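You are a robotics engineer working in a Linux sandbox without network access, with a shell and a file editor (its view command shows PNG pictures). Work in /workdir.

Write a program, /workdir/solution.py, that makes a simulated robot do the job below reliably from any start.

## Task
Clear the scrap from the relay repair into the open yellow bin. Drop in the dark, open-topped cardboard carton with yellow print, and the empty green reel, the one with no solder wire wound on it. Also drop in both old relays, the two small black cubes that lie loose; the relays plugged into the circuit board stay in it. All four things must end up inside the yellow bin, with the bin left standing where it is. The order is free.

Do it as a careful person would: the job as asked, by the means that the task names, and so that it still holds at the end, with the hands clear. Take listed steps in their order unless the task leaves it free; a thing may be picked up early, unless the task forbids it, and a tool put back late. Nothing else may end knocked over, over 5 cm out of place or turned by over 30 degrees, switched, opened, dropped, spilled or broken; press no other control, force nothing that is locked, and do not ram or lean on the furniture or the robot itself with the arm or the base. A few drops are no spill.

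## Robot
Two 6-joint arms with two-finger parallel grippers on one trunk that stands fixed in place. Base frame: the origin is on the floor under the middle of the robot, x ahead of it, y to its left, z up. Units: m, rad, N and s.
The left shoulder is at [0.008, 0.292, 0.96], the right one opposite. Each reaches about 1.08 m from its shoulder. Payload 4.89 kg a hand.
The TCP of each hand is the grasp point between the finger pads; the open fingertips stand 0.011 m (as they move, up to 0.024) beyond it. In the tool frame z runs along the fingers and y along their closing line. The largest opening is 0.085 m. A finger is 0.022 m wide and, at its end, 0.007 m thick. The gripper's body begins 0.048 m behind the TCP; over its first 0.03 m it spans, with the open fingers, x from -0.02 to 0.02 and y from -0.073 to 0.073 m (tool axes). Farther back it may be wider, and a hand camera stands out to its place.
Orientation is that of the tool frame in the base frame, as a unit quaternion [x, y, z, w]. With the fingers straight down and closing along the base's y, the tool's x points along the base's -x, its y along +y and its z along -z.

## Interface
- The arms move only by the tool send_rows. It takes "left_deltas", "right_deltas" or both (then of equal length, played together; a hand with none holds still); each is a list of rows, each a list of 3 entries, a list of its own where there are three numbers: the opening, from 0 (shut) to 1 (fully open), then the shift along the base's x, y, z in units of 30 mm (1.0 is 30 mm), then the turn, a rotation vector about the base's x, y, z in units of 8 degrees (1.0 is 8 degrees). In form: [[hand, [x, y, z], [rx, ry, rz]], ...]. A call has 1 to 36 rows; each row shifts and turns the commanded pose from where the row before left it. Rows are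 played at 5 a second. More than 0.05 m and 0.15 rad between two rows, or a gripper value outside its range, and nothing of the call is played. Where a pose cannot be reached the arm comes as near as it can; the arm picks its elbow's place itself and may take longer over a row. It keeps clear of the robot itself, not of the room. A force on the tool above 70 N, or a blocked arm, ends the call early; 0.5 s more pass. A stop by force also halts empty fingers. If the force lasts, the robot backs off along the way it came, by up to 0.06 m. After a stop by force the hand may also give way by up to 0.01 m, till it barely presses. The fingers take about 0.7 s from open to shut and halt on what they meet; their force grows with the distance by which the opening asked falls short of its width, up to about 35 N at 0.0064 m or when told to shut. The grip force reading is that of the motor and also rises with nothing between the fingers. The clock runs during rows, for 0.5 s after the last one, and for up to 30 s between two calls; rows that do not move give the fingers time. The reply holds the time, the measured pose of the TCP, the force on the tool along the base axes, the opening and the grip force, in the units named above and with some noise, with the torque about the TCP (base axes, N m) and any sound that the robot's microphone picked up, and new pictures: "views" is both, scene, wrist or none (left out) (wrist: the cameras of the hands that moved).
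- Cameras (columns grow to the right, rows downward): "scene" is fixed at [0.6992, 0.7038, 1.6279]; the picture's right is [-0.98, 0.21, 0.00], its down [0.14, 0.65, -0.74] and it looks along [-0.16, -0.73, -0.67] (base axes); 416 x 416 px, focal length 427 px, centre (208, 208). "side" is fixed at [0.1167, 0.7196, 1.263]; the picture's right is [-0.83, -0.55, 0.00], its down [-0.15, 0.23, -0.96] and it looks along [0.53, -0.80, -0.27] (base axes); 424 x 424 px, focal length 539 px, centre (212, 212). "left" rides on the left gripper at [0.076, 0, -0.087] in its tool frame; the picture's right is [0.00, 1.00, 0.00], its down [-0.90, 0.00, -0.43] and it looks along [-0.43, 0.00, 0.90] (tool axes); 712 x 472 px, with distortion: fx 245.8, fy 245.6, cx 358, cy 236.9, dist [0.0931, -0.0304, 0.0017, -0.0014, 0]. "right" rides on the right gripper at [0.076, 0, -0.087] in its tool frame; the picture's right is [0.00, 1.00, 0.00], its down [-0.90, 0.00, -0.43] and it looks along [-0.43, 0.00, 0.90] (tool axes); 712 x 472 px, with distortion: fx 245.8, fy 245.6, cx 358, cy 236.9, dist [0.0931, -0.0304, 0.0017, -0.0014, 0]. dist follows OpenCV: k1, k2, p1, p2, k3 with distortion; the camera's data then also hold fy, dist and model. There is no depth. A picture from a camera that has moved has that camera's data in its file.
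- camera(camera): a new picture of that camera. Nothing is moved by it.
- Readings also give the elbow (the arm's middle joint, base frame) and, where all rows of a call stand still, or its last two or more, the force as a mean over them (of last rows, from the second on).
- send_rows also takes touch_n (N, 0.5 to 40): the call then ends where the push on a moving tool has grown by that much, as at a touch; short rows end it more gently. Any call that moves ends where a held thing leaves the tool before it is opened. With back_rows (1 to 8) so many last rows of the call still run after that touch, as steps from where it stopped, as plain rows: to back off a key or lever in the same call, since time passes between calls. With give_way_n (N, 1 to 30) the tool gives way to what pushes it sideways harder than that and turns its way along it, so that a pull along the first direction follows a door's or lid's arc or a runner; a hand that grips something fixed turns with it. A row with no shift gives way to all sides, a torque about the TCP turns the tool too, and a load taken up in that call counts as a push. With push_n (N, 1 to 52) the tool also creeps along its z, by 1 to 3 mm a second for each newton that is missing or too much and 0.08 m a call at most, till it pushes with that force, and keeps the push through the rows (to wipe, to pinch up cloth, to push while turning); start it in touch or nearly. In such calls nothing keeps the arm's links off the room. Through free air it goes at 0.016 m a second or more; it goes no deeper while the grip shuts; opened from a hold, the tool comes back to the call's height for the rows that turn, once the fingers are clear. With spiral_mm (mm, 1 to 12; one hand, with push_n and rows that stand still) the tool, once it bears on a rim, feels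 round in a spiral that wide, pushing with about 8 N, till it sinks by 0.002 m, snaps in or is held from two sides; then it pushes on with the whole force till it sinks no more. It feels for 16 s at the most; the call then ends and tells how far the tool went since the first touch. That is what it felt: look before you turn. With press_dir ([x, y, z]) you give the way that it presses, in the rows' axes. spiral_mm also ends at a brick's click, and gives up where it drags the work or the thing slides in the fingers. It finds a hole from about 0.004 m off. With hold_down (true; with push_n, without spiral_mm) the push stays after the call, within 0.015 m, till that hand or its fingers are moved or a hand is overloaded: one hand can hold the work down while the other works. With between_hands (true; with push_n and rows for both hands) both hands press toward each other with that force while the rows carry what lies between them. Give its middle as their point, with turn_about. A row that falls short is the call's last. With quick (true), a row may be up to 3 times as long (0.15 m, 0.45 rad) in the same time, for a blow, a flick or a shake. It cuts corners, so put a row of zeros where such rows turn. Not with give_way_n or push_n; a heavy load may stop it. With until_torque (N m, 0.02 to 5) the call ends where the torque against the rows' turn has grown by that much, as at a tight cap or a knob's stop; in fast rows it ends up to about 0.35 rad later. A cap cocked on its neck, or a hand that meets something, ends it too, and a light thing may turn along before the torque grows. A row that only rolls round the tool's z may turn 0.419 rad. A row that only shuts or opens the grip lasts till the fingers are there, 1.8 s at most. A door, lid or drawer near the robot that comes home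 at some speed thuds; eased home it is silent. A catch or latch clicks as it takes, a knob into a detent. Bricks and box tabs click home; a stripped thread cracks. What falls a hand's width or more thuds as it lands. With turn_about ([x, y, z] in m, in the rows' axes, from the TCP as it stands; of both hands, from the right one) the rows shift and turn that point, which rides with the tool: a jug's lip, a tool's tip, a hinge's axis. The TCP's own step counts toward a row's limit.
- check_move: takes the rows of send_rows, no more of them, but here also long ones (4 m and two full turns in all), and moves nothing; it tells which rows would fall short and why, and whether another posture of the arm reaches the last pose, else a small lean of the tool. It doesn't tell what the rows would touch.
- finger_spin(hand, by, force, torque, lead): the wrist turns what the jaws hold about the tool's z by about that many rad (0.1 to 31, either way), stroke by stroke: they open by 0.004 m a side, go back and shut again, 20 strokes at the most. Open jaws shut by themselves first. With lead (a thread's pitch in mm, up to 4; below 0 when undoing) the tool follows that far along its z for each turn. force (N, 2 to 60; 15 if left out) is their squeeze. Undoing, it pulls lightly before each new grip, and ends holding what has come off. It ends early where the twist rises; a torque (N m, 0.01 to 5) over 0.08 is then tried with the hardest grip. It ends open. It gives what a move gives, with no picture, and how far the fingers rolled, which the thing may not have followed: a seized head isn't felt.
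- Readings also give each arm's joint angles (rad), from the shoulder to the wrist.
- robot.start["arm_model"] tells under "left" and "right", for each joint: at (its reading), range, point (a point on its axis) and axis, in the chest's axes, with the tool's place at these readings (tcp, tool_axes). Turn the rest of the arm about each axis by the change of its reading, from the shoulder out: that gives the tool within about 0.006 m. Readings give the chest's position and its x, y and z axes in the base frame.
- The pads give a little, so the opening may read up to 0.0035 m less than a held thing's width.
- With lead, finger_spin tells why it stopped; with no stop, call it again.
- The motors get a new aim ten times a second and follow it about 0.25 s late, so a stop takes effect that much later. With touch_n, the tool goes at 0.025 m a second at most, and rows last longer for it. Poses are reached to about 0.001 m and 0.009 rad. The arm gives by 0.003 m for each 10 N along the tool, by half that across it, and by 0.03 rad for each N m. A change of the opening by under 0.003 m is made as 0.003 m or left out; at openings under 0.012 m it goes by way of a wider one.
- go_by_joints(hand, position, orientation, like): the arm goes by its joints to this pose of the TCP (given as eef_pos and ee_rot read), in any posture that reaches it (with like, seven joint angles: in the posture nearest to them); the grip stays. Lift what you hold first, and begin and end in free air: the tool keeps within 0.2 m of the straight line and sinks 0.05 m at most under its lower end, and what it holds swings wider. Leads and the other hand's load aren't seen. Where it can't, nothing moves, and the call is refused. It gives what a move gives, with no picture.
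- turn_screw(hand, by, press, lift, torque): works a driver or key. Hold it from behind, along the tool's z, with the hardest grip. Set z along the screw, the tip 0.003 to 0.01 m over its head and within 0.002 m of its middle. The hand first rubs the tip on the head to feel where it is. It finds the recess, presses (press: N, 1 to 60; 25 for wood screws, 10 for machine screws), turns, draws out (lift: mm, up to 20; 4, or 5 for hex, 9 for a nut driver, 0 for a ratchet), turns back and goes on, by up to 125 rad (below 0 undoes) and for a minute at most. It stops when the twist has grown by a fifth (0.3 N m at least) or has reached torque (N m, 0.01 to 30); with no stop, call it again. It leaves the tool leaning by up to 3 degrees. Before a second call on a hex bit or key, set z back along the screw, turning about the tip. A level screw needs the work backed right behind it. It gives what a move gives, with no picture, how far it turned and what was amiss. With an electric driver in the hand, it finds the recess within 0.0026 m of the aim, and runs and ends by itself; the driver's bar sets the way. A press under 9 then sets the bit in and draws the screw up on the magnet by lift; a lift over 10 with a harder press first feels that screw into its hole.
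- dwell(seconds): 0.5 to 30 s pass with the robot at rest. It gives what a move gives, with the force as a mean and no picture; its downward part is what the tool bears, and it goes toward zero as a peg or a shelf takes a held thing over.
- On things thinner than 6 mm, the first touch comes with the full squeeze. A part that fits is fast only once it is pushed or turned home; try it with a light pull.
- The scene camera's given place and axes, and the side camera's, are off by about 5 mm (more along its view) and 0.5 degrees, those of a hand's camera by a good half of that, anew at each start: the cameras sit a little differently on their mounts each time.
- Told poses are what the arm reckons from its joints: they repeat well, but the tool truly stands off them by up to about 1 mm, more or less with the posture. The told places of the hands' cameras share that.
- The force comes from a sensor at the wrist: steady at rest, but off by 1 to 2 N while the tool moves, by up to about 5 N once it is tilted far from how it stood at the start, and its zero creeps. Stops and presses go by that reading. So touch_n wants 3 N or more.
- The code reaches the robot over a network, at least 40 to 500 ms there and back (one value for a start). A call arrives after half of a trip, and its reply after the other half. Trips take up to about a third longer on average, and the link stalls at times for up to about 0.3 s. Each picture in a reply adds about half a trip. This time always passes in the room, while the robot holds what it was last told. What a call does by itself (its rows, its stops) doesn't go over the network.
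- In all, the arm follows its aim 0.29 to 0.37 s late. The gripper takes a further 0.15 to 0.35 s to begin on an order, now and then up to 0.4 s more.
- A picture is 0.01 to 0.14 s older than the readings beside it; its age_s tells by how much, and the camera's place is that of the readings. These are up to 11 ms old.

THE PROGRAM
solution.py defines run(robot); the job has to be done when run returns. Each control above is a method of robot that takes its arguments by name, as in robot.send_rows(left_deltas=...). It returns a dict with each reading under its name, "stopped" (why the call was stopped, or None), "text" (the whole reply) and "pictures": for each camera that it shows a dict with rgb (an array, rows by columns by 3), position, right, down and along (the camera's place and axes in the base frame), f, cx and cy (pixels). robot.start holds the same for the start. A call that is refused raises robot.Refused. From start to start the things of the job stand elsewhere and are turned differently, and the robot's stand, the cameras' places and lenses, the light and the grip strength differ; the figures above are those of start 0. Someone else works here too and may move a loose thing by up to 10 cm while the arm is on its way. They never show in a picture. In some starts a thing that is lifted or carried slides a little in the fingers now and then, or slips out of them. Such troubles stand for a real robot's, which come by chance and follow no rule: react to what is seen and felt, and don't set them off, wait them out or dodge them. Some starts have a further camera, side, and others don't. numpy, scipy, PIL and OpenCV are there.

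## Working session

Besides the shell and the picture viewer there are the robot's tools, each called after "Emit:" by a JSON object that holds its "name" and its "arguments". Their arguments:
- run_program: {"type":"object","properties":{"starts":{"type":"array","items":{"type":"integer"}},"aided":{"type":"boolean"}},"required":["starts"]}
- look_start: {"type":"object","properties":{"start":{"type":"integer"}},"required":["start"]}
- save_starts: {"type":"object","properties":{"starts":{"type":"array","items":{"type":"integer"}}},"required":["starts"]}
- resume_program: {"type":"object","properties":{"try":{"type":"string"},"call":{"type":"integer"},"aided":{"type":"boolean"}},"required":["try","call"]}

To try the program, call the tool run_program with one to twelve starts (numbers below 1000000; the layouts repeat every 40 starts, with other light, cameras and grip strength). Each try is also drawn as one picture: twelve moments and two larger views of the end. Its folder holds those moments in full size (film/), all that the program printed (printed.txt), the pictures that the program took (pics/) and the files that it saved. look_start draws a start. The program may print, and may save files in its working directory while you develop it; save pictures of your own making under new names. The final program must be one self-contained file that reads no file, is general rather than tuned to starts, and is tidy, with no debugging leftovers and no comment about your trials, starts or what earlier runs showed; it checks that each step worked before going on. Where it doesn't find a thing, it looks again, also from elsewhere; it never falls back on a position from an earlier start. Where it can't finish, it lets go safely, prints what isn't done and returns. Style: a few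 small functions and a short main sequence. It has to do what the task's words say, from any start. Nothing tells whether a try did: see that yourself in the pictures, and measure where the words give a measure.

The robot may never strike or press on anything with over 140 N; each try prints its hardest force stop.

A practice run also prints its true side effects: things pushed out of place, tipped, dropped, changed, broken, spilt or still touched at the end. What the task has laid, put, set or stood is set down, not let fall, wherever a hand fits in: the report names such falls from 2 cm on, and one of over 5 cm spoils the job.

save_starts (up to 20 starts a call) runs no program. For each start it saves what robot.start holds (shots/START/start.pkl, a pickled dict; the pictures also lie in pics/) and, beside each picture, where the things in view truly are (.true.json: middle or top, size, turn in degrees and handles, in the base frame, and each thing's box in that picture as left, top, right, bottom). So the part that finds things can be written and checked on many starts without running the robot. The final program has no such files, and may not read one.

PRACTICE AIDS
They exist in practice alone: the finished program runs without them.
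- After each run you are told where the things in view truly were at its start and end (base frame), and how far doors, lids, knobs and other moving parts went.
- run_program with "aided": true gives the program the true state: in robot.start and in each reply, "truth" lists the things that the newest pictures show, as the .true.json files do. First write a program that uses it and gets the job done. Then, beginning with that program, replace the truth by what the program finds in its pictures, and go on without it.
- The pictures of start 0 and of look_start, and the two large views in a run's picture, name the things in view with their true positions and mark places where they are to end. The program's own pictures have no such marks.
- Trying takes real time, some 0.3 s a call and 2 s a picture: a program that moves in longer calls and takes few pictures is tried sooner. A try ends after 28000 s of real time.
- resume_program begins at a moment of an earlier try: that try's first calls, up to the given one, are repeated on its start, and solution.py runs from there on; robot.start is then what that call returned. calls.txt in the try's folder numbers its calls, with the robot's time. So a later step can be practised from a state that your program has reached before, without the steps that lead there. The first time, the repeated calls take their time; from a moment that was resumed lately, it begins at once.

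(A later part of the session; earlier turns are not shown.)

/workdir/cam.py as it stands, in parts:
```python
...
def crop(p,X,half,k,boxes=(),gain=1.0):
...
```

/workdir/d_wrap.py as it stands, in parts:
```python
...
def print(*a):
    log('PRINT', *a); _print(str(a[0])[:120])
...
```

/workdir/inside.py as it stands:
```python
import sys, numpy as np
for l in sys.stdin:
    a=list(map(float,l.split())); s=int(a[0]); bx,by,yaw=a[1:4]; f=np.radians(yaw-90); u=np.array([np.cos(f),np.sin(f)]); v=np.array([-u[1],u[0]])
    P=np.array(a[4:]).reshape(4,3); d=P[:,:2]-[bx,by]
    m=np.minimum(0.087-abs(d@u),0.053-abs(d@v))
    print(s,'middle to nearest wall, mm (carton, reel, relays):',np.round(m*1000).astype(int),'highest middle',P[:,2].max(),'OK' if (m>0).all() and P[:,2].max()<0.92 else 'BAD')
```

Emit:
{"name": "run_program", "arguments": {"starts": [1024,1025,1026,1027,1028,1029,1030,1031,1032,1033,1034,1035]}}

```text
start 1024: the program ran to its end; ended at 371 s after 173 calls; force stops 0; side effects: none; picture: runs/023_start1024/film.png
truly, at the start (base frame, m): box of wood screws middle [0.631, -0.383, 0.876], turned 87.0 degrees; scrap parts bin middle [0.626, 0.272, 0.9], turned 123.0 degrees; empty reel middle [0.584, 0.065, 0.862], turned -57.0 degrees; old relay middle [0.844, -0.004, 0.861], turned 15.0 degrees; old relay middle [0.866, -0.002, 0.861], turned -135.0 degrees
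truly, at the end (base frame, m): box of wood screws middle [0.621, 0.269, 0.894], turned 35.0 degrees; scrap parts bin middle [0.626, 0.272, 0.9], turned 123.0 degrees; empty reel middle [0.664, 0.3, 0.865], turned -75.0 degrees; old relay middle [0.695, 0.282, 0.862], turned 143.0 degrees; old relay middle [0.66, 0.331, 0.862], turned -134.0 degrees
truly, parts that move: test key slides from 0 (shut) to 2 (open) mm: -0 at the start, -0 to -0 on the way, -0 at the end; meter dial turns from 0 (shut) to 120 (open) degrees: 0 at the start, 0 to 0 on the way, 0 at the end; black tweezers leg turns from 0 (shut) to 2 (open) degrees: -0 at the start, -0 to -0 on the way, -0 at the end; cover flap turns from 0 (shut) to 110 (open) degrees: -0 at the start, -0 to -0 on the way, -0 at the end; key ring turns from -70 (shut) to 70 (open) degrees: -0 at the start, -0 to -0 on the way, -0 at the end; heat dial turns from 0 (shut) to 270 (open) degrees: 108 at the start, 108 to 108 on the way, 108 at the end; station power key slides from 0 (shut) to 2 (open) mm: -0 at the start, -0 to -0 on the way, -0 at the end
All four things are in the bin.

start 1025: the program ran to its end; ended at 382 s after 174 calls; force stops 0; side effects: none; picture: runs/023_start1025/film.png
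truly, at the start (base frame, m): box of wood screws middle [0.619, -0.37, 0.876], turned -17.0 degrees; scrap parts bin middle [0.683, 0.364, 0.9], turned -106.0 degrees; empty reel middle [0.72, -0.055, 0.862], turned 114.0 degrees; old relay middle [0.894, -0.003, 0.861], turned 15.0 degrees; old relay middle [0.916, -0.001, 0.861], turned -135.0 degrees
truly, at the end (base frame, m): box of wood screws middle [0.689, 0.362, 0.892], turned -19.0 degrees; scrap parts bin middle [0.683, 0.364, 0.9], turned -106.0 degrees; empty reel middle [0.621, 0.366, 0.865], turned 177.0 degrees; old relay middle [0.64, 0.402, 0.862], turned -56.0 degrees; old relay middle [0.667, 0.396, 0.862], turned 125.0 degrees
truly, parts that move: test key slides from 0 (shut) to 2 (open) mm: -0 at the start, -0 to -0 on the way, -0 at the end; cover flap turns from 0 (shut) to 110 (open) degrees: -0 at the start, -0 to -0 on the way, -0 at the end; black tweezers leg turns from 0 (shut) to 2 (open) degrees: -0 at the start, -0 to -0 on the way, -0 at the end; key ring turns from -70 (shut) to 70 (open) degrees: -0 at the start, -0 to -0 on the way, -0 at the end; preheater dial turns from 0 (shut) to 240 (open) degrees: 0 at the start, 0 to 0 on the way, 0 at the end; preheater power key slides from 0 (shut) to 2 (open) mm: -0 at the start, -0 to -0 on the way, -0 at the end
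All four things are in the bin.

start 1026: the program ran to its end; ended at 543 s after 246 calls; force stops 0; side effects: none; picture: runs/023_start1026/film.png
truly, at the start (base frame, m): box of wood screws middle [0.635, -0.372, 0.876], turned 13.0 degrees; scrap parts bin middle [0.563, 0.395, 0.9], turned 20.0 degrees; empty reel middle [0.532, 0.185, 0.862], turned 48.0 degrees; old relay middle [0.844, 0.047, 0.861], turned 15.0 degrees; old relay middle [0.866, 0.049, 0.861], turned -135.0 degrees; new relay middle [0.836, 0.147, 0.863], turned -96.0 degrees
truly, at the end (base frame, m): box of wood screws middle [0.557, 0.406, 0.894], turned 108.0 degrees; scrap parts bin middle [0.563, 0.395, 0.9], turned 20.0 degrees; empty reel middle [0.571, 0.357, 0.865], turned 44.0 degrees; old relay middle [0.598, 0.343, 0.862], turned 136.0 degrees; old relay middle [0.553, 0.333, 0.862], turned 107.0 degrees
truly, parts that move: test key slides from 0 (shut) to 2 (open) mm: -0 at the start, -0 to -0 on the way, -0 at the end; meter dial turns from 0 (shut) to 120 (open) degrees: 0 at the start, 0 to 0 on the way, 0 at the end; black tweezers leg turns from 0 (shut) to 2 (open) degrees: -0 at the start, -0 to -0 on the way, -0 at the end; cover flap turns from 0 (shut) to 110 (open) degrees: -0 at the start, -0 to -0 on the way, -0 at the end; key ring turns from -70 (shut) to 70 (open) degrees: -0 at the start, -0 to -0 on the way, -0 at the end; preheater power key slides from 0 (shut) to 2 (open) mm: -0 at the start, -0 to -0 on the way, -0 at the end
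Setback: the carton no longer lies where it was seen.
Setback: the left arm did not arrive: stopped in row 15 (left hand): the held thing left the tool; the commanded pose is now the measured one.
All four things are in the bin.

start 1027: the program ran to its end; ended at 411 s after 200 calls; force stops 0; side effects: none; picture: runs/023_start1027/film.png
truly, at the start (base frame, m): box of wood screws middle [0.705, -0.218, 0.876], turned 55.0 degrees; scrap parts bin middle [0.592, 0.216, 0.9], turned -54.0 degrees; empty reel middle [0.525, -0.185, 0.862], turned 143.0 degrees; old relay middle [0.844, -0.004, 0.861], turned 15.0 degrees; old relay middle [0.866, -0.002, 0.861], turned -135.0 degrees; red test clip middle [0.812, -0.228, 0.858], turned -90.0 degrees
truly, at the end (base frame, m): box of wood screws middle [0.595, 0.22, 0.896], turned 37.0 degrees; scrap parts bin middle [0.592, 0.216, 0.9], turned -54.0 degrees; empty reel middle [0.561, 0.191, 0.865], turned 142.0 degrees; old relay middle [0.522, 0.184, 0.862], turned 73.0 degrees; old relay middle [0.56, 0.159, 0.862], turned -105.0 degrees
truly, parts that move: test key slides from 0 (shut) to 2 (open) mm: -0 at the start, -0 to -0 on the way, -0 at the end; meter dial turns from 0 (shut) to 120 (open) degrees: 0 at the start, 0 to 0 on the way, 0 at the end; black tweezers leg turns from 0 (shut) to 2 (open) degrees: -0 at the start, -0 to -0 on the way, -0 at the end; cover flap turns from 0 (shut) to 110 (open) degrees: -0 at the start, -0 to -0 on the way, -0 at the end; key ring turns from -70 (shut) to 70 (open) degrees: -0 at the start, -0 to -0 on the way, -0 at the end
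Setback: the right arm did not arrive: stopped in row 4 (right hand): the held thing left the tool; the commanded pose is now the measured one.
All four things are in the bin.

start 1028: the program ran to its end; ended at 401 s after 199 calls; force stops 0; side effects: none; picture: runs/023_start1028/film.png
truly, at the start (base frame, m): box of wood screws middle [0.63, -0.442, 0.876], turned -80.0 degrees; scrap parts bin middle [0.588, 0.262, 0.9], turned -74.0 degrees; empty reel middle [0.655, -0.054, 0.862], turned 133.0 degrees; old relay middle [0.844, -0.004, 0.861], turned 15.0 degrees; old relay middle [0.866, -0.002, 0.861], turned -135.0 degrees; red test clip middle [0.812, -0.228, 0.858], turned -90.0 degrees; red meter lead middle [0.833, -0.415, 0.853]; test key middle [0.884, -0.352, 0.878], slid to -0.0 (shut 0.0, open 0.002); new relay middle [0.836, 0.097, 0.863], turned -96.0 degrees; relay tester middle [0.9, -0.325, 0.868], turned -90.0 degrees
truly, at the end (base frame, m): box of wood screws middle [0.591, 0.265, 0.893], turned 16.0 degrees; scrap parts bin middle [0.588, 0.262, 0.9], turned -74.0 degrees; empty reel middle [0.532, 0.246, 0.865], turned 91.0 degrees; old relay middle [0.525, 0.279, 0.862], turned 63.0 degrees; old relay middle [0.54, 0.216, 0.862], turned -115.0 degrees
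truly, parts that move: test key slides from 0 (shut) to 2 (open) mm: -0 at the start, -0 to -0 on the way, -0 at the end; meter dial turns from 0 (shut) to 120 (open) degrees: 0 at the start, 0 to 0 on the way, 0 at the end; black tweezers leg turns from 0 (shut) to 2 (open) degrees: -0 at the start, -0 to -0 on the way, -0 at the end; cover flap turns from 0 (shut) to 110 (open) degrees: -0 at the start, -0 to -0 on the way, -0 at the end; key ring turns from -70 (shut) to 70 (open) degrees: -0 at the start, -0 to -0 on the way, -0 at the end
Setback: the fingers did not close on the reel.
All four things are in the bin.

start 1029: the program ran to its end; ended at 417 s after 175 calls; force stops 0; side effects: none; picture: runs/023_start1029/film.png
truly, at the start (base frame, m): box of wood screws middle [0.583, -0.291, 0.876], turned -150.0 degrees; scrap parts bin middle [0.587, 0.408, 0.9], turned -178.0 degrees; empty reel middle [0.579, -0.08, 0.862], turned 92.0 degrees; old relay middle [0.844, 0.046, 0.861], turned 15.0 degrees; old relay middle [0.866, 0.048, 0.861], turned -135.0 degrees; red test clip middle [0.812, -0.178, 0.858], turned -90.0 degrees
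truly, at the end (base frame, m): box of wood screws middle [0.59, 0.401, 0.895], turned -88.0 degrees; scrap parts bin middle [0.587, 0.408, 0.9], turned -178.0 degrees; empty reel middle [0.59, 0.449, 0.865], turned 108.0 degrees; old relay middle [0.612, 0.468, 0.862], turned -49.0 degrees; old relay middle [0.569, 0.471, 0.862], turned -83.0 degrees
truly, parts that move: test key slides from 0 (shut) to 2 (open) mm: -0 at the start, -0 to -0 on the way, -0 at the end; meter dial turns from 0 (shut) to 120 (open) degrees: 0 at the start, 0 to 0 on the way, 0 at the end; black tweezers leg turns from 0 (shut) to 2 (open) degrees: -0 at the start, -0 to -0 on the way, -0 at the end; cover flap turns from 0 (shut) to 110 (open) degrees: -0 at the start, -0 to -0 on the way, -0 at the end; key ring turns from -70 (shut) to 70 (open) degrees: -0 at the start, -0 to -0 on the way, -0 at the end; preheater dial turns from 0 (shut) to 240 (open) degrees: 0 at the start, 0 to 0 on the way, 0 at the end; preheater power key slides from 0 (shut) to 2 (open) mm: -0 at the start, -0 to -0 on the way, -0 at the end
All four things are in the bin.

start 1030: the program ran to its end; ended at 394 s after 175 calls; force stops 0; side effects: none; picture: runs/023_start1030/film.png
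truly, at the start (base frame, m): box of wood screws middle [0.661, -0.163, 0.876], turned -120.0 degrees; scrap parts bin middle [0.662, 0.41, 0.9], turned 97.0 degrees; empty reel middle [0.537, -0.199, 0.862], turned 132.0 degrees; old relay middle [0.844, -0.004, 0.861], turned 15.0 degrees; old relay middle [0.866, -0.002, 0.861], turned -135.0 degrees
truly, at the end (base frame, m): box of wood screws middle [0.665, 0.414, 0.895], turned -177.0 degrees; scrap parts bin middle [0.663, 0.41, 0.9], turned 97.0 degrees; empty reel middle [0.713, 0.408, 0.87], turned 111.0 degrees; old relay middle [0.745, 0.402, 0.862], turned 53.0 degrees; old relay middle [0.72, 0.449, 0.862], turned -141.0 degrees
truly, parts that move: test key slides from 0 (shut) to 2 (open) mm: -0 at the start, -0 to -0 on the way, -0 at the end; meter dial turns from 0 (shut) to 120 (open) degrees: 0 at the start, 0 to 0 on the way, 0 at the end; black tweezers leg turns from 0 (shut) to 2 (open) degrees: -0 at the start, -0 to -0 on the way, -0 at the end; cover flap turns from 0 (shut) to 110 (open) degrees: -0 at the start, -0 to -0 on the way, -0 at the end; key ring turns from -70 (shut) to 70 (open) degrees: -0 at the start, -0 to -0 on the way, -0 at the end; heat dial turns from 0 (shut) to 270 (open) degrees: 108 at the start, 108 to 108 on the way, 108 at the end; station power key slides from 0 (shut) to 2 (open) mm: -0 at the start, -0 to -0 on the way, -0 at the end; preheater power key slides from 0 (shut) to 2 (open) mm: -0 at the start, -0 to -0 on the way, -0 at the end
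All four things are in the bin.

start 1031: the program ran to its end; ended at 424 s after 175 calls; force stops 0; side effects: none; picture: runs/023_start1031/film.png
truly, at the start (base frame, m): box of wood screws middle [0.583, -0.204, 0.876], turned 119.0 degrees; scrap parts bin middle [0.619, 0.245, 0.9], turned -39.0 degrees; empty reel middle [0.68, 0.001, 0.862], turned 70.0 degrees; old relay middle [0.844, -0.003, 0.861], turned 15.0 degrees; old relay middle [0.866, -0.001, 0.861], turned -135.0 degrees; red test clip middle [0.812, -0.228, 0.858], turned -90.0 degrees
truly, at the end (base frame, m): box of wood screws middle [0.619, 0.249, 0.895], turned 51.0 degrees; scrap parts bin middle [0.619, 0.245, 0.9], turned -39.0 degrees; empty reel middle [0.578, 0.222, 0.865], turned 55.0 degrees; old relay middle [0.597, 0.195, 0.862], turned 151.0 degrees; old relay middle [0.552, 0.216, 0.862], turned 29.0 degrees
truly, parts that move: test key slides from 0 (shut) to 2 (open) mm: -0 at the start, -0 to -0 on the way, -0 at the end; meter dial turns from 0 (shut) to 120 (open) degrees: 0 at the start, 0 to 0 on the way, 0 at the end; black tweezers leg turns from 0 (shut) to 2 (open) degrees: -0 at the start, -0 to -0 on the way, -0 at the end; cover flap turns from 0 (shut) to 110 (open) degrees: -0 at the start, -0 to -0 on the way, -0 at the end; key ring turns from -70 (shut) to 70 (open) degrees: -0 at the start, -0 to -0 on the way, -0 at the end; station power key slides from 0 (shut) to 2 (open) mm: -0 at the start, -0 to -0 on the way, -0 at the end; heat dial turns from 0 (shut) to 270 (open) degrees: 108 at the start, 108 to 108 on the way, 108 at the end
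All four things are in the bin.

start 1032: the program ran to its end; ended at 423 s after 175 calls; force stops 0; side effects: none; picture: runs/023_start1032/film.png
truly, at the start (base frame, m): box of wood screws middle [0.524, -0.457, 0.876], turned 122.0 degrees; scrap parts bin middle [0.561, 0.378, 0.9], turned -156.0 degrees; empty reel middle [0.547, -0.108, 0.862], turned 67.0 degrees; old relay middle [0.794, -0.004, 0.861], turned 15.0 degrees; old relay middle [0.816, -0.002, 0.861], turned -135.0 degrees; new relay middle [0.786, 0.097, 0.863], turned -96.0 degrees; new relay middle [0.806, 0.095, 0.863], turned -96.0 degrees; control board middle [0.815, 0.119, 0.869], turned -96.0 degrees
truly, at the end (base frame, m): box of wood screws middle [0.568, 0.368, 0.893], turned 121.0 degrees; scrap parts bin middle [0.561, 0.378, 0.9], turned -156.0 degrees; empty reel middle [0.537, 0.415, 0.865], turned 99.0 degrees; old relay middle [0.55, 0.461, 0.862], turned 4.0 degrees; old relay middle [0.493, 0.422, 0.862], turned 178.0 degrees
truly, parts that move: test key slides from 0 (shut) to 2 (open) mm: -0 at the start, -0 to -0 on the way, -0 at the end; meter dial turns from 0 (shut) to 120 (open) degrees: 0 at the start, 0 to 0 on the way, 0 at the end; volt dial turns from 0 (shut) to 270 (open) degrees: 0 at the start, 0 to 0 on the way, 0 at the end; black tweezers leg turns from 0 (shut) to 2 (open) degrees: -0 at the start, -0 to -0 on the way, -0 at the end; station power key slides from 0 (shut) to 2 (open) mm: -0 at the start, -0 to -0 on the way, -0 at the end; heat dial turns from 0 (shut) to 270 (open) degrees: 108 at the start, 108 to 108 on the way, 108 at the end; cover flap turns from 0 (shut) to 110 (open) degrees: -0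 at the start, -0 to -0 on the way, -0 at the end; key ring turns from -70 (shut) to 70 (open) degrees: -0 at the start, -0 to -0 on the way, -0 at the end
All four things are in the bin.

start 1033: the program ran to its end; ended at 378 s after 172 calls; force stops 0; side effects: none; picture: runs/023_start1033/film.png
truly, at the start (base frame, m): box of wood screws middle [0.735, -0.042, 0.876], turned -88.0 degrees; scrap parts bin middle [0.673, 0.35, 0.9], turned -76.0 degrees; empty reel middle [0.531, -0.165, 0.862], turned -87.0 degrees; old relay middle [0.844, 0.047, 0.861], turned 15.0 degrees; old relay middle [0.866, 0.049, 0.861], turned -135.0 degrees
truly, at the end (base frame, m): box of wood screws middle [0.68, 0.351, 0.895], turned -164.0 degrees; scrap parts bin middle [0.673, 0.35, 0.9], turned -76.0 degrees; empty reel middle [0.634, 0.335, 0.865], turned -105.0 degrees; old relay middle [0.607, 0.351, 0.862], turned -72.0 degrees; old relay middle [0.62, 0.305, 0.862], turned 68.0 degrees
truly, parts that move: test key slides from 0 (shut) to 2 (open) mm: -0 at the start, -0 to -0 on the way, -0 at the end; meter dial turns from 0 (shut) to 120 (open) degrees: 0 at the start, 0 to 0 on the way, 0 at the end; black tweezers leg turns from 0 (shut) to 2 (open) degrees: -0 at the start, -0 to -0 on the way, -0 at the end; cover flap turns from 0 (shut) to 110 (open) degrees: -0 at the start, -0 to -0 on the way, -0 at the end; station power key slides from 0 (shut) to 2 (open) mm: -0 at the start, -0 to -0 on the way, -0 at the end; key ring turns from -70 (shut) to 70 (open) degrees: -0 at the start, -0 to -0 on the way, -0 at the end
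All four things are in the bin.

start 1034: the program ran to its end; ended at 458 s after 215 calls; force stops 0; side effects: none; picture: runs/023_start1034/film.png
truly, at the start (base frame, m): box of wood screws middle [0.706, -0.241, 0.876], turned 11.0 degrees; scrap parts bin middle [0.699, 0.199, 0.9], turned -4.0 degrees; empty reel middle [0.604, -0.261, 0.862], turned -119.0 degrees; old relay middle [0.894, -0.054, 0.861], turned 15.0 degrees; old relay middle [0.916, -0.052, 0.861], turned -135.0 degrees
truly, at the end (base frame, m): box of wood screws middle [0.703, 0.204, 0.893], turned 81.0 degrees; scrap parts bin middle [0.699, 0.199, 0.9], turned -4.0 degrees; empty reel middle [0.712, 0.146, 0.865], turned -133.0 degrees; old relay middle [0.678, 0.146, 0.862], turned -2.0 degrees; old relay middle [0.74, 0.125, 0.862], turned -135.0 degrees
truly, parts that move: test key slides from 0 (shut) to 2 (open) mm: -0 at the start, -0 to -0 on the way, -0 at the end; cover flap turns from 0 (shut) to 110 (open) degrees: -0 at the start, -0 to -0 on the way, -0 at the end; black tweezers leg turns from 0 (shut) to 2 (open) degrees: -0 at the start, -0 to -0 on the way, -0 at the end; key ring turns from -70 (shut) to 70 (open) degrees: -0 at the start, -0 to -0 on the way, -0 at the end; station power key slides from 0 (shut) to 2 (open) mm: -0 at the start, -0 to -0 on the way, -0 at the end
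Setback: the fingers did not close on the carton.
All four things are in the bin.

start 1035: the program ran to its end; ended at 439 s after 206 calls; force stops 0; side effects: none; picture: runs/023_start1035/film.png
truly, at the start (base frame, m): box of wood screws middle [0.641, -0.291, 0.876], turned -105.0 degrees; scrap parts bin middle [0.687, 0.143, 0.9], turned 98.0 degrees; empty reel middle [0.719, 0.03, 0.862], turned -41.0 degrees; old relay middle [0.894, -0.004, 0.861], turned 15.0 degrees; old relay middle [0.916, -0.002, 0.861], turned -135.0 degrees
truly, at the end (base frame, m): box of wood screws middle [0.685, 0.143, 0.894], turned -172.0 degrees; scrap parts bin middle [0.687, 0.143, 0.9], turned 98.0 degrees; empty reel middle [0.739, 0.15, 0.865], turned -53.0 degrees; old relay middle [0.746, 0.12, 0.862], turned 72.0 degrees; old relay middle [0.74, 0.188, 0.862], turned -163.0 degrees
truly, parts that move: test key slides from 0 (shut) to 2 (open) mm: -0 at the start, -0 to -0 on the way, -0 at the end; cover flap turns from 0 (shut) to 110 (open) degrees: -0 at the start, -0 to -0 on the way, -0 at the end; black tweezers leg turns from 0 (shut) to 2 (open) degrees: -0 at the start, -0 to -0 on the way, -0 at the end; key ring turns from -70 (shut) to 70 (open) degrees: -0 at the start, -0 to -0 on the way, -0 at the end
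Setback: the carton no longer lies where it was seen.
All four things are in the bin.
```

```bash
cd /workdir && python3 inside.py <<'EOF'
1024 0.626 0.272 123 0.621 0.269 0.894 0.664 0.3 0.865 0.695 0.282 0.862 0.66 0.331 0.862
1025 0.683 0.364 -106 0.689 0.362 0.892 0.621 0.366 0.865 0.64 0.402 0.862 0.667 0.396 0.862
1026 0.563 0.395 20 0.557 0.406 0.894 0.571 0.357 0.865 0.598 0.343 0.862 0.553 0.333 0.862
1027 0.592 0.216 -54 0.595 0.22 0.896 0.561 0.191 0.865 0.522 0.184 0.862 0.56 0.159 0.862
1028 0.588 0.262 -74 0.591 0.265 0.893 0.532 0.246 0.865 0.525 0.279 0.862 0.54 0.216 0.862
1029 0.587 0.408 -178 0.59 0.401 0.895 0.59 0.449 0.865 0.612 0.468 0.862 0.569 0.471 0.862
1030 0.663 0.41 97 0.665 0.414 0.895 0.713 0.408 0.87 0.745 0.402 0.862 0.72 0.449 0.862
1031 0.619 0.245 -39 0.619 0.249 0.895 0.578 0.222 0.865 0.597 0.195 0.862 0.552 0.216 0.862
1032 0.561 0.378 -156 0.568 0.368 0.893 0.537 0.415 0.865 0.55 0.461 0.862 0.493 0.422 0.862
1033 0.673 0.35 -76 0.68 0.351 0.895 0.634 0.335 0.865 0.607 0.351 0.862 0.62 0.305 0.862
1034 0.699 0.199 -4 0.703 0.204 0.893 0.712 0.146 0.865 0.678 0.146 0.862 0.74 0.125 0.862
1035 0.687 0.143 98 0.685 0.143 0.894 0.739 0.15 0.865 0.746 0.12 0.862 0.74 0.188 0.862
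EOF
sed -n 950,1078p solution.py; ls runs/022_start1023/film
```

```text
1024 middle to nearest wall, mm (carton, reel, relays): [53 40 24 22] highest middle 0.894 OK
1025 middle to nearest wall, mm (carton, reel, relays): [53 27 28 27] highest middle 0.892 OK
1026 middle to nearest wall, mm (carton, reel, relays): [51 48 26 22] highest middle 0.894 OK
1027 middle to nearest wall, mm (carton, reel, relays): [52 47 12 26] highest middle 0.896 OK
1028 middle to nearest wall, mm (carton, reel, relays): [51 29 19 22] highest middle 0.893 OK
1029 middle to nearest wall, mm (carton, reel, relays): [50 46 26 23] highest middle 0.895 OK
1030 middle to nearest wall, mm (carton, reel, relays): [49 38  7 21] highest middle 0.895 OK
1031 middle to nearest wall, mm (carton, reel, relays): [50 36 34 19] highest middle 0.895 OK
1032 middle to nearest wall, mm (carton, reel, relays): [51 43  7  9] highest middle 0.893 OK
1033 middle to nearest wall, mm (carton, reel, relays): [52 46 23 22] highest middle 0.895 OK
1034 middle to nearest wall, mm (carton, reel, relays): [49 35 33  7] highest middle 0.893 OK
1035 middle to nearest wall, mm (carton, reel, relays): [53 35 22 16] highest middle 0.894 OK
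    return []


def look_into_bin(kind, arms, room):
    """Notes the things of this kind that lie in the bin."""
    views = look_closely(room.bin.place + [0.05, 0, 0], max(kind.size, 0.025), arms, room)
    if not bin_in_place(views, room, 0.89):
        find_bin(views, room)
    inside = [thing for thing in candidates(kind, views, room) if room.bin_holds(thing) and thing.match > 0.55]
    room.binned = [thing for thing in room.binned if thing.kind is not kind] + inside[:kind.count]


# ---------------------------------------------------------------- the job

def still_there(thing, view, room):
    """Whether the thing lies as it was seen, so far as the bin does not hide it."""
    company = [other for other in of(thing.kind, room.loose) if 0 < distance(other.place, thing.place) < 0.04]
    patch = Patch(view.ignore(view.masks["yellow"]), thing.kind, thing.middle)
    seen = fitted([thing, *company], [patch], (1, 0.5, 0.5, 0.2))[0]
    allowed = (0.0045 + 0.05 * thing.kind.size) * (1 + 2 * room.misses(thing))
    return seen.match > thing.match / 2 and distance(seen.place, thing.place) < allowed


def pick_up(grasp, room):
    arm, thing = grasp.arm, grasp.thing
    arm.grip(grasp.opening)
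    arm.travel(raised(grasp.pose, HOVER))
    if not still_there(thing, arm.look(), room):
        raise Setback(f"the {thing.kind.name} no longer lies where it was seen")
    if arm.feel_down(grasp.pose) > 0.007:
        raise Setback(f"the fingers met something on their way to the {thing.kind.name}")
    arm.grip(0)
    if not (arm.holds() and 0.55 * grasp.width - 0.002 < arm.width < 1.3 * grasp.width + 0.005):
        raise Setback(f"the fingers did not close on the {thing.kind.name}")
    return True


def aim(grasp, target, room):
    goal, cost = target(grasp, room)
    if not np.isfinite(cost):
        raise Setback(f"the {grasp.thing.kind.name} cannot be brought to its place")
    return goal


def set_down(grasp, goal):
    """Lowers the held thing and releases it, unless it meets something far above the goal."""
    arm = grasp.arm
    above = arm.feel_down(goal)
    if not arm.holds():
        raise Setback(f"the {grasp.thing.kind.name} slipped out of the fingers")
    if above < 0.01 + grasp.sag:
        arm.grip(grasp.release)
    return arm.opening > 0


def deliver(grasp, target, room):
    """Carries the held thing to its place; if the bin is not where it was, finds it anew."""
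    arm, goal = grasp.arm, aim(grasp, target, room)
    arm.go(route(grasp, goal, room), 0.025)
    if (target is not into_bin or bin_in_place([arm.look(grasp.blocks)], room)) and set_down(grasp, goal):
        return
    arm.travel(arm.leaned(np.r_[room.bin.place[:2] + [0.05, 0], 0.25, arm.heading(room.bin.place), 0, 0]))
    find_bin([arm.look(grasp.blocks)], room)
    goal = aim(grasp, target, room)
    arm.travel(arm.leaned(raised(goal, 0.1 + grasp.sag)))
    if not set_down(grasp, goal):
        raise Setback(f"the {grasp.thing.kind.name} did not get down to its place")


def put_back(grasp):
    """Returns the thing to where it lay, if it is still in the hand."""
    if grasp.arm.holds():
        grasp.arm.travel(raised(grasp.pose, HOVER))
        set_down(grasp, grasp.pose)


def attempt(step, *arguments):
    """What the step returns, or None after a setback."""
    try:
        return step(*arguments)
    except Setback as setback:
        print(f"Setback: {setback}.")


def transfer(things, arms, room, variety):
    """Tries to bring one of the things into the bin, or else within the other arm's reach, and checks the outcome."""
    grasp, target = best_plan(things, arms, room, variety)
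    arm, thing = grasp.arm, grasp.thing
    make_way(arms, arm)
    if attempt(pick_up, grasp, room):
        attempt(deliver, grasp, target, room)
        attempt(put_back, grasp)
    else:
        room.missed.append(thing)
    last_held = replace(thing, place=grasp.middle_at(arm.pose) * [1, 1, 0])
    arm.let_go()
    room.loose.remove(thing)
    room.leads.insert(0, last_held)
    if distance(last_held.place, room.bin.place) < 0.17:
        to_go = room.still_to_go(thing.kind)
        look_into_bin(thing.kind, arms, room)
        if room.still_to_go(thing.kind) < to_go:
            room.leads.remove(last_held)


def clear_away(kind, arms, room):
    for tries in range(5 * kind.count):
        things = room.still_to_go(kind) and attempt(locate, kind, arms, room)
        if things:
            attempt(transfer, things, arms, room, 0.02 * max(tries - kind.count, 0))
        elif things is not None:
            return


def report(room):
    missing = [kind.name for kind in SCRAP for _ in range(room.still_to_go(kind) if room else kind.count)]
    print(f"Not done, not seen in the bin: {', '.join(missing)}." if missing else "All four things are in the bin.")


def run(robot):
    arms = [Arm(robot, "right"), Arm(robot, "left")]
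    room = attempt(get_bearings, arms, 0) or attempt(get_bearings, arms, 0.05)
    if room:
        for kind in SCRAP * 2:
            clear_away(kind, arms, room)
    for arm in arms:
        arm.let_go()
        attempt(arm.park)
    report(room)
00_0s.png
01_15s.png
02_35s.png
03_75s.png
04_96s.png
05_122s.png
06_152s.png
07_187s.png
08_221s.png
09_280s.png
10_329s.png
11_371s.png
```

Emit:
{"name": "run_program", "arguments": {"starts": [1036,1037,1038,1039]}}

```text
start 1036: the program ran to its end; ended at 427 s after 176 calls; force stops 0; side effects: none; picture: runs/024_start1036/film.png
truly, at the start (base frame, m): box of wood screws middle [0.632, -0.445, 0.876], turned -129.0 degrees; scrap parts bin middle [0.667, 0.239, 0.9], turned -106.0 degrees; empty reel middle [0.714, -0.19, 0.862], turned 73.0 degrees; old relay middle [0.844, -0.004, 0.861], turned 15.0 degrees; old relay middle [0.866, -0.002, 0.861], turned -135.0 degrees; red test clip middle [0.812, -0.228, 0.858], turned -90.0 degrees
truly, at the end (base frame, m): box of wood screws middle [0.673, 0.24, 0.893], turned 167.0 degrees; scrap parts bin middle [0.667, 0.239, 0.9], turned -106.0 degrees; empty reel middle [0.619, 0.255, 0.865], turned 0.0 degrees; old relay middle [0.622, 0.287, 0.862], turned 34.0 degrees; old relay middle [0.603, 0.227, 0.862], turned -83.0 degrees
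truly, parts that move: test key slides from 0 (shut) to 2 (open) mm: -0 at the start, -0 to -0 on the way, -0 at the end; meter dial turns from 0 (shut) to 120 (open) degrees: 0 at the start, 0 to 0 on the way, 0 at the end; black tweezers leg turns from 0 (shut) to 2 (open) degrees: -0 at the start, -0 to -0 on the way, -0 at the end; cover flap turns from 0 (shut) to 110 (open) degrees: -0 at the start, -0 to -0 on the way, -0 at the end; key ring turns from -70 (shut) to 70 (open) degrees: -0 at the start, -0 to -0 on the way, -0 at the end; station power key slides from 0 (shut) to 2 (open) mm: -0 at the start, -0 to -0 on the way, -0 at the end
All four things are in the bin.

start 1037: the program ran to its end; ended at 348 s after 171 calls; force stops 0; side effects: none; picture: runs/024_start1037/film.png
truly, at the start (base frame, m): box of wood screws middle [0.599, -0.185, 0.876], turned 84.0 degrees; scrap parts bin middle [0.661, 0.335, 0.9], turned 94.0 degrees; empty reel middle [0.659, 0.131, 0.862], turned 69.0 degrees; old relay middle [0.894, 0.047, 0.861], turned 15.0 degrees; old relay middle [0.916, 0.049, 0.861], turned -135.0 degrees
truly, at the end (base frame, m): box of wood screws middle [0.652, 0.338, 0.894], turned 3.0 degrees; scrap parts bin middle [0.661, 0.335, 0.9], turned 94.0 degrees; empty reel middle [0.702, 0.339, 0.865], turned 20.0 degrees; old relay middle [0.717, 0.368, 0.862], turned 142.0 degrees; old relay middle [0.729, 0.324, 0.862], turned -73.0 degrees
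truly, parts that move: test key slides from 0 (shut) to 2 (open) mm: -0 at the start, -0 to -0 on the way, -0 at the end; cover flap turns from 0 (shut) to 110 (open) degrees: -0 at the start, -0 to -0 on the way, -0 at the end; black tweezers leg turns from 0 (shut) to 2 (open) degrees: -0 at the start, -0 to -0 on the way, -0 at the end; key ring turns from -70 (shut) to 70 (open) degrees: -0 at the start, -0 to -0 on the way, -0 at the end
All four things are in the bin.

start 1038: the program ran to its end; ended at 402 s after 169 calls; force stops 0; side effects: none; picture: runs/024_start1038/film.png
truly, at the start (base frame, m): box of wood screws middle [0.635, -0.503, 0.876], turned -158.0 degrees; scrap parts bin middle [0.57, 0.145, 0.9], turned 74.0 degrees; empty reel middle [0.652, -0.142, 0.862], turned 48.0 degrees; old relay middle [0.794, -0.054, 0.861], turned 15.0 degrees; old relay middle [0.816, -0.052, 0.861], turned -135.0 degrees; new relay middle [0.786, 0.047, 0.863], turned -96.0 degrees; new relay middle [0.806, 0.045, 0.863], turned -96.0 degrees; control board middle [0.815, 0.069, 0.869], turned -96.0 degrees
truly, at the end (base frame, m): box of wood screws middle [0.567, 0.149, 0.894], turned 163.0 degrees; scrap parts bin middle [0.57, 0.145, 0.9], turned 74.0 degrees; empty reel middle [0.619, 0.137, 0.865], turned 90.0 degrees; old relay middle [0.623, 0.104, 0.862], turned 48.0 degrees; old relay middle [0.64, 0.165, 0.862], turned -139.0 degrees
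truly, parts that move: test key slides from 0 (shut) to 2 (open) mm: -0 at the start, -0 to -0 on the way, -0 at the end; meter dial turns from 0 (shut) to 120 (open) degrees: 0 at the start, 0 to 0 on the way, 0 at the end; volt dial turns from 0 (shut) to 270 (open) degrees: 0 at the start, 0 to 0 on the way, 0 at the end; key ring turns from -70 (shut) to 70 (open) degrees: -0 at the start, -0 to -0 on the way, -0 at the end; black tweezers leg turns from 0 (shut) to 2 (open) degrees: -0 at the start, -0 to -0 on the way, -0 at the end; cover flap turns from 0 (shut) to 110 (open) degrees: -0 at the start, -0 to -0 on the way, -0 at the end; preheater power key slides from 0 (shut) to 2 (open) mm: -0 at the start, -0 to -0 on the way, -0 at the end; station power key slides from 0 (shut) to 2 (open) mm: -0 at the start, -0 to -0 on the way, -0 at the end
All four things are in the bin.

start 1039: the program ran to its end; ended at 384 s after 192 calls; force stops 0; side effects: none; picture: runs/024_start1039/film.png
truly, at the start (base frame, m): box of wood screws middle [0.656, -0.122, 0.876], turned 19.0 degrees; scrap parts bin middle [0.66, 0.17, 0.9], turned -37.0 degrees; empty reel middle [0.536, 0.01, 0.862], turned -85.0 degrees; old relay middle [0.844, -0.004, 0.861], turned 15.0 degrees; old relay middle [0.866, -0.002, 0.861], turned -135.0 degrees
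truly, at the end (base frame, m): box of wood screws middle [0.66, 0.176, 0.894], turned 51.0 degrees; scrap parts bin middle [0.66, 0.17, 0.9], turned -37.0 degrees; empty reel middle [0.628, 0.133, 0.87], turned -82.0 degrees; old relay middle [0.607, 0.147, 0.862], turned 80.0 degrees; old relay middle [0.647, 0.106, 0.862], turned -15.0 degrees
truly, parts that move: test key slides from 0 (shut) to 2 (open) mm: -0 at the start, -0 to -0 on the way, -0 at the end; meter dial turns from 0 (shut) to 120 (open) degrees: 0 at the start, 0 to 0 on the way, 0 at the end; black tweezers leg turns from 0 (shut) to 2 (open) degrees: -0 at the start, -0 to -0 on the way, -0 at the end; cover flap turns from 0 (shut) to 110 (open) degrees: -0 at the start, -0 to -0 on the way, -0 at the end; key ring turns from -70 (shut) to 70 (open) degrees: -0 at the start, -0 to -0 on the way, -0 at the end
Setback: the reel no longer lies where it was seen.
All four things are in the bin.
```

```bash
cd /workdir && python3 inside.py <<'EOF'
1036 0.667 0.239 -106 0.673 0.24 0.893 0.619 0.255 0.865 0.622 0.287 0.862 0.603 0.227 0.862
1037 0.661 0.335 94 0.652 0.338 0.894 0.702 0.339 0.865 0.717 0.368 0.862 0.729 0.324 0.862
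1038 0.57 0.145 74 0.567 0.149 0.894 0.619 0.137 0.865 0.623 0.104 0.862 0.64 0.165 0.862
1039 0.66 0.17 -37 0.66 0.176 0.894 0.628 0.133 0.87 0.607 0.147 0.862 0.647 0.106 0.862
EOF
echo; cat runs/02[1-4]_start10*/printed.txt | sed 's/row [0-9]*/row N/; s/left\b/X/; s/right\b/X/' | cut -c1-150 | sort | uniq -c
echo; grep -l "left the tool\|slipped" runs/02[1-4]_start10*/printed.txt | wc -l;  grep -h "left the tool\|slipped" runs/02[1-4]_start10*/printed.txt | wc -l
for d in runs/02[1-4]_start10*; do cmp -s $d/solution.py solution.py || echo differs $d; done
python3 - <<'EOF'
from PIL import Image, ImageDraw
import glob
# when did the bin move in 1023: difference of film frames from the fixed camera
import numpy as np
fs=sorted(glob.glob('runs/022_start1023/film/*.png'))
ims=[Image.open(f).convert('RGB') for f in fs]
print(ims[0].size)
w,h=ims[0].size
out=Image.new('RGB',(4*330,2*330))
sel=[1,4,6,7,8,9,10,11]
for k,i in enumerate(sel):
    c=ims[i].crop((int(w*.53),int(h*.62),int(w*.91),h)).resize((330,330),Image.LANCZOS)
    d=ImageDraw.Draw(c); d.text((4,4),fs[i].split('/')[-1],fill=(255,0,0))
    out.paste(c,((k%4)*330,(k//4)*330))
    a=np.asarray(ims[i]).astype(int); y=(a[...,0]>a[...,2]+50)&(a[...,1]>a[...,2]+35)&(a[...,0]>=a[...,1]); y[:int(h*.62)]=0; y[:,:int(w*.53)]=0
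    ys,xs=np.nonzero(y); print(fs[i].split('/')[-1],xs.min(),xs.max(),ys.min(), xs[ys==ys.min()].mean())
out.save('/tmp/bin1023.png')
ends=sorted(glob.glob('runs/02[34]_start103*/film/11_*.png'))
out=Image.new('RGB',(5*300,2*300))
for k,f in enumerate(ends):
    c=Image.open(f).convert('RGB').resize((300,300),Image.LANCZOS); ImageDraw.Draw(c).text((4,4),f.split('/')[1],fill=(255,0,0)); out.paste(c,((k%5)*300,(k//5)*300))
out.save('/tmp/ends10.png')
EOF
```

```text
1036 middle to nearest wall, mm (carton, reel, relays): [50 36 19 24] highest middle 0.893 OK
1037 middle to nearest wall, mm (carton, reel, relays): [49 46 24 20] highest middle 0.894 OK
1038 middle to nearest wall, mm (carton, reel, relays): [50 38 25 14] highest middle 0.894 OK
1039 middle to nearest wall, mm (carton, reel, relays): [49 38 25 25] highest middle 0.894 OK

     40 All four things are in the bin.
      6 Setback: the X arm did not arrive: stopped in row N (left hand): the held thing left the tool; the commanded pose is now the measured one.
      5 Setback: the X arm did not arrive: stopped in row N (right hand): the held thing X the tool; the commanded pose is now the measured one.
      3 Setback: the carton no longer lies where it was seen.
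      1 Setback: the fingers did not close on the carton.
      1 Setback: the fingers did not close on the reel.
      3 Setback: the reel no longer lies where it was seen.

8
11
(640, 400)
01_15s.png 347 474 282 406.5
04_96s.png 347 475 282 406.5
06_152s.png 347 475 282 406.5
07_187s.png 346 469 296 389.5
08_221s.png 346 469 280 401.0
09_280s.png 346 469 280 401.0
10_329s.png 346 469 280 401.0
11_371s.png 346 469 280 401.0
```

View /tmp/bin1023.png

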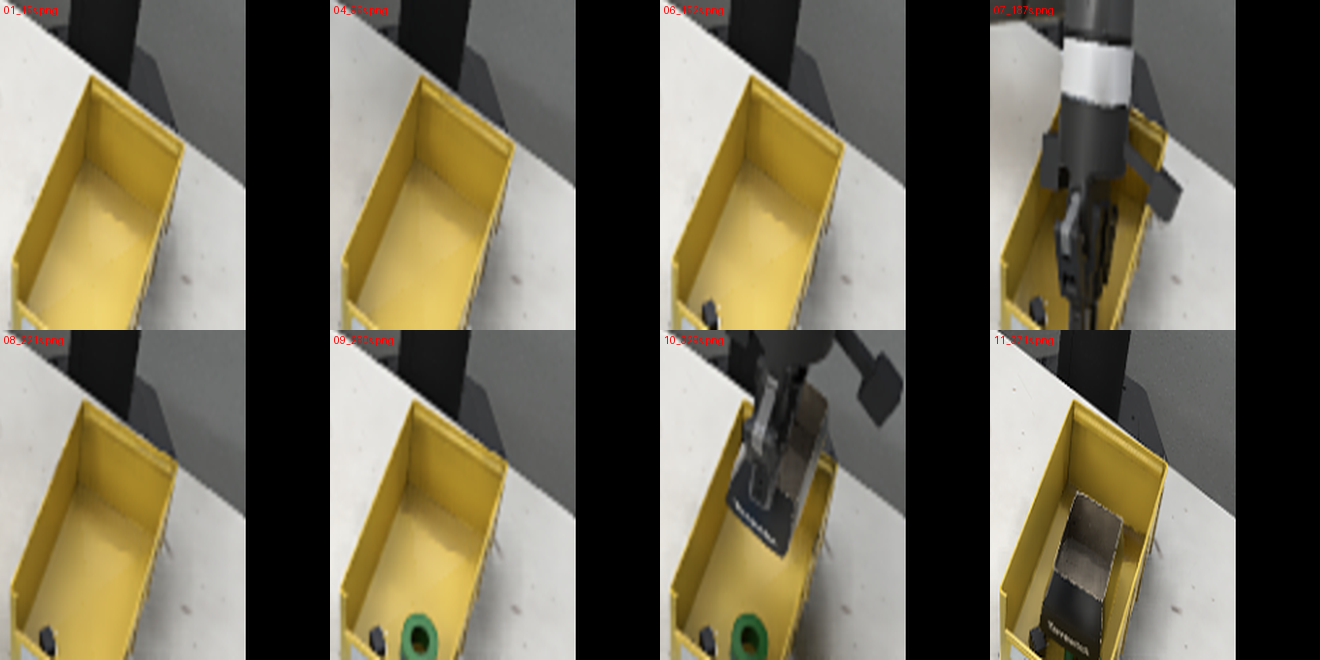

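View /tmp/ends10.png

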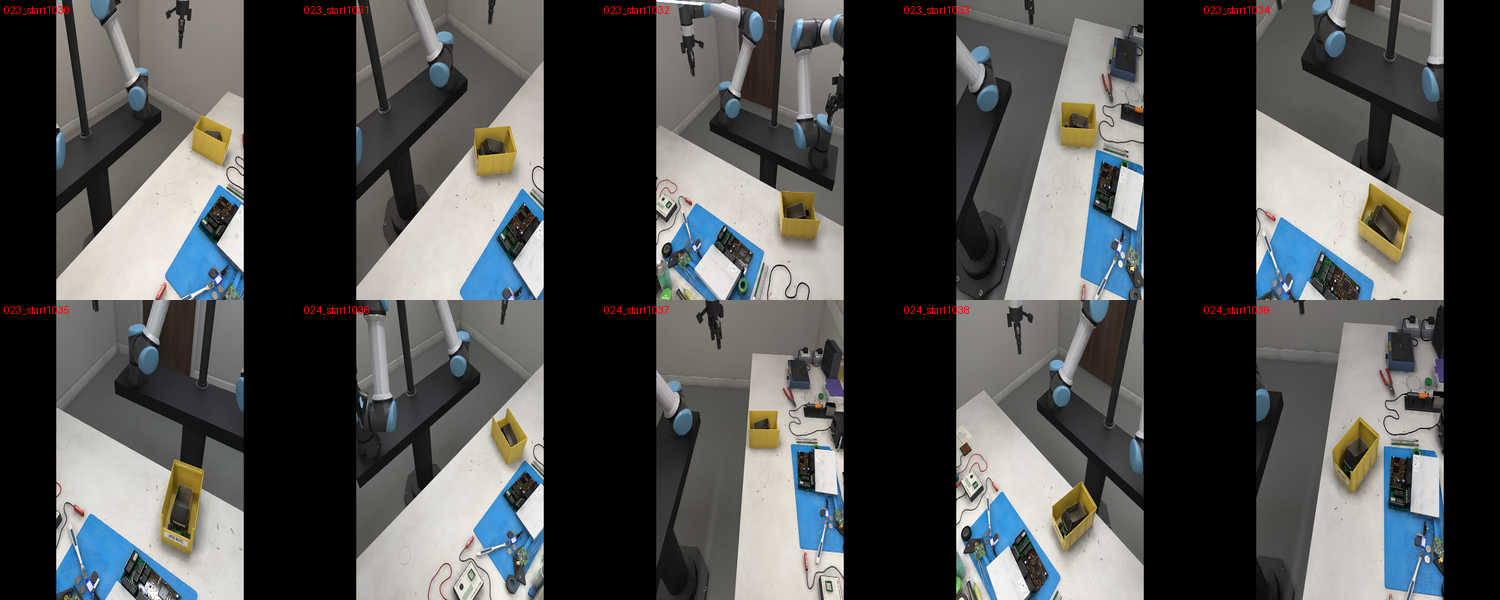

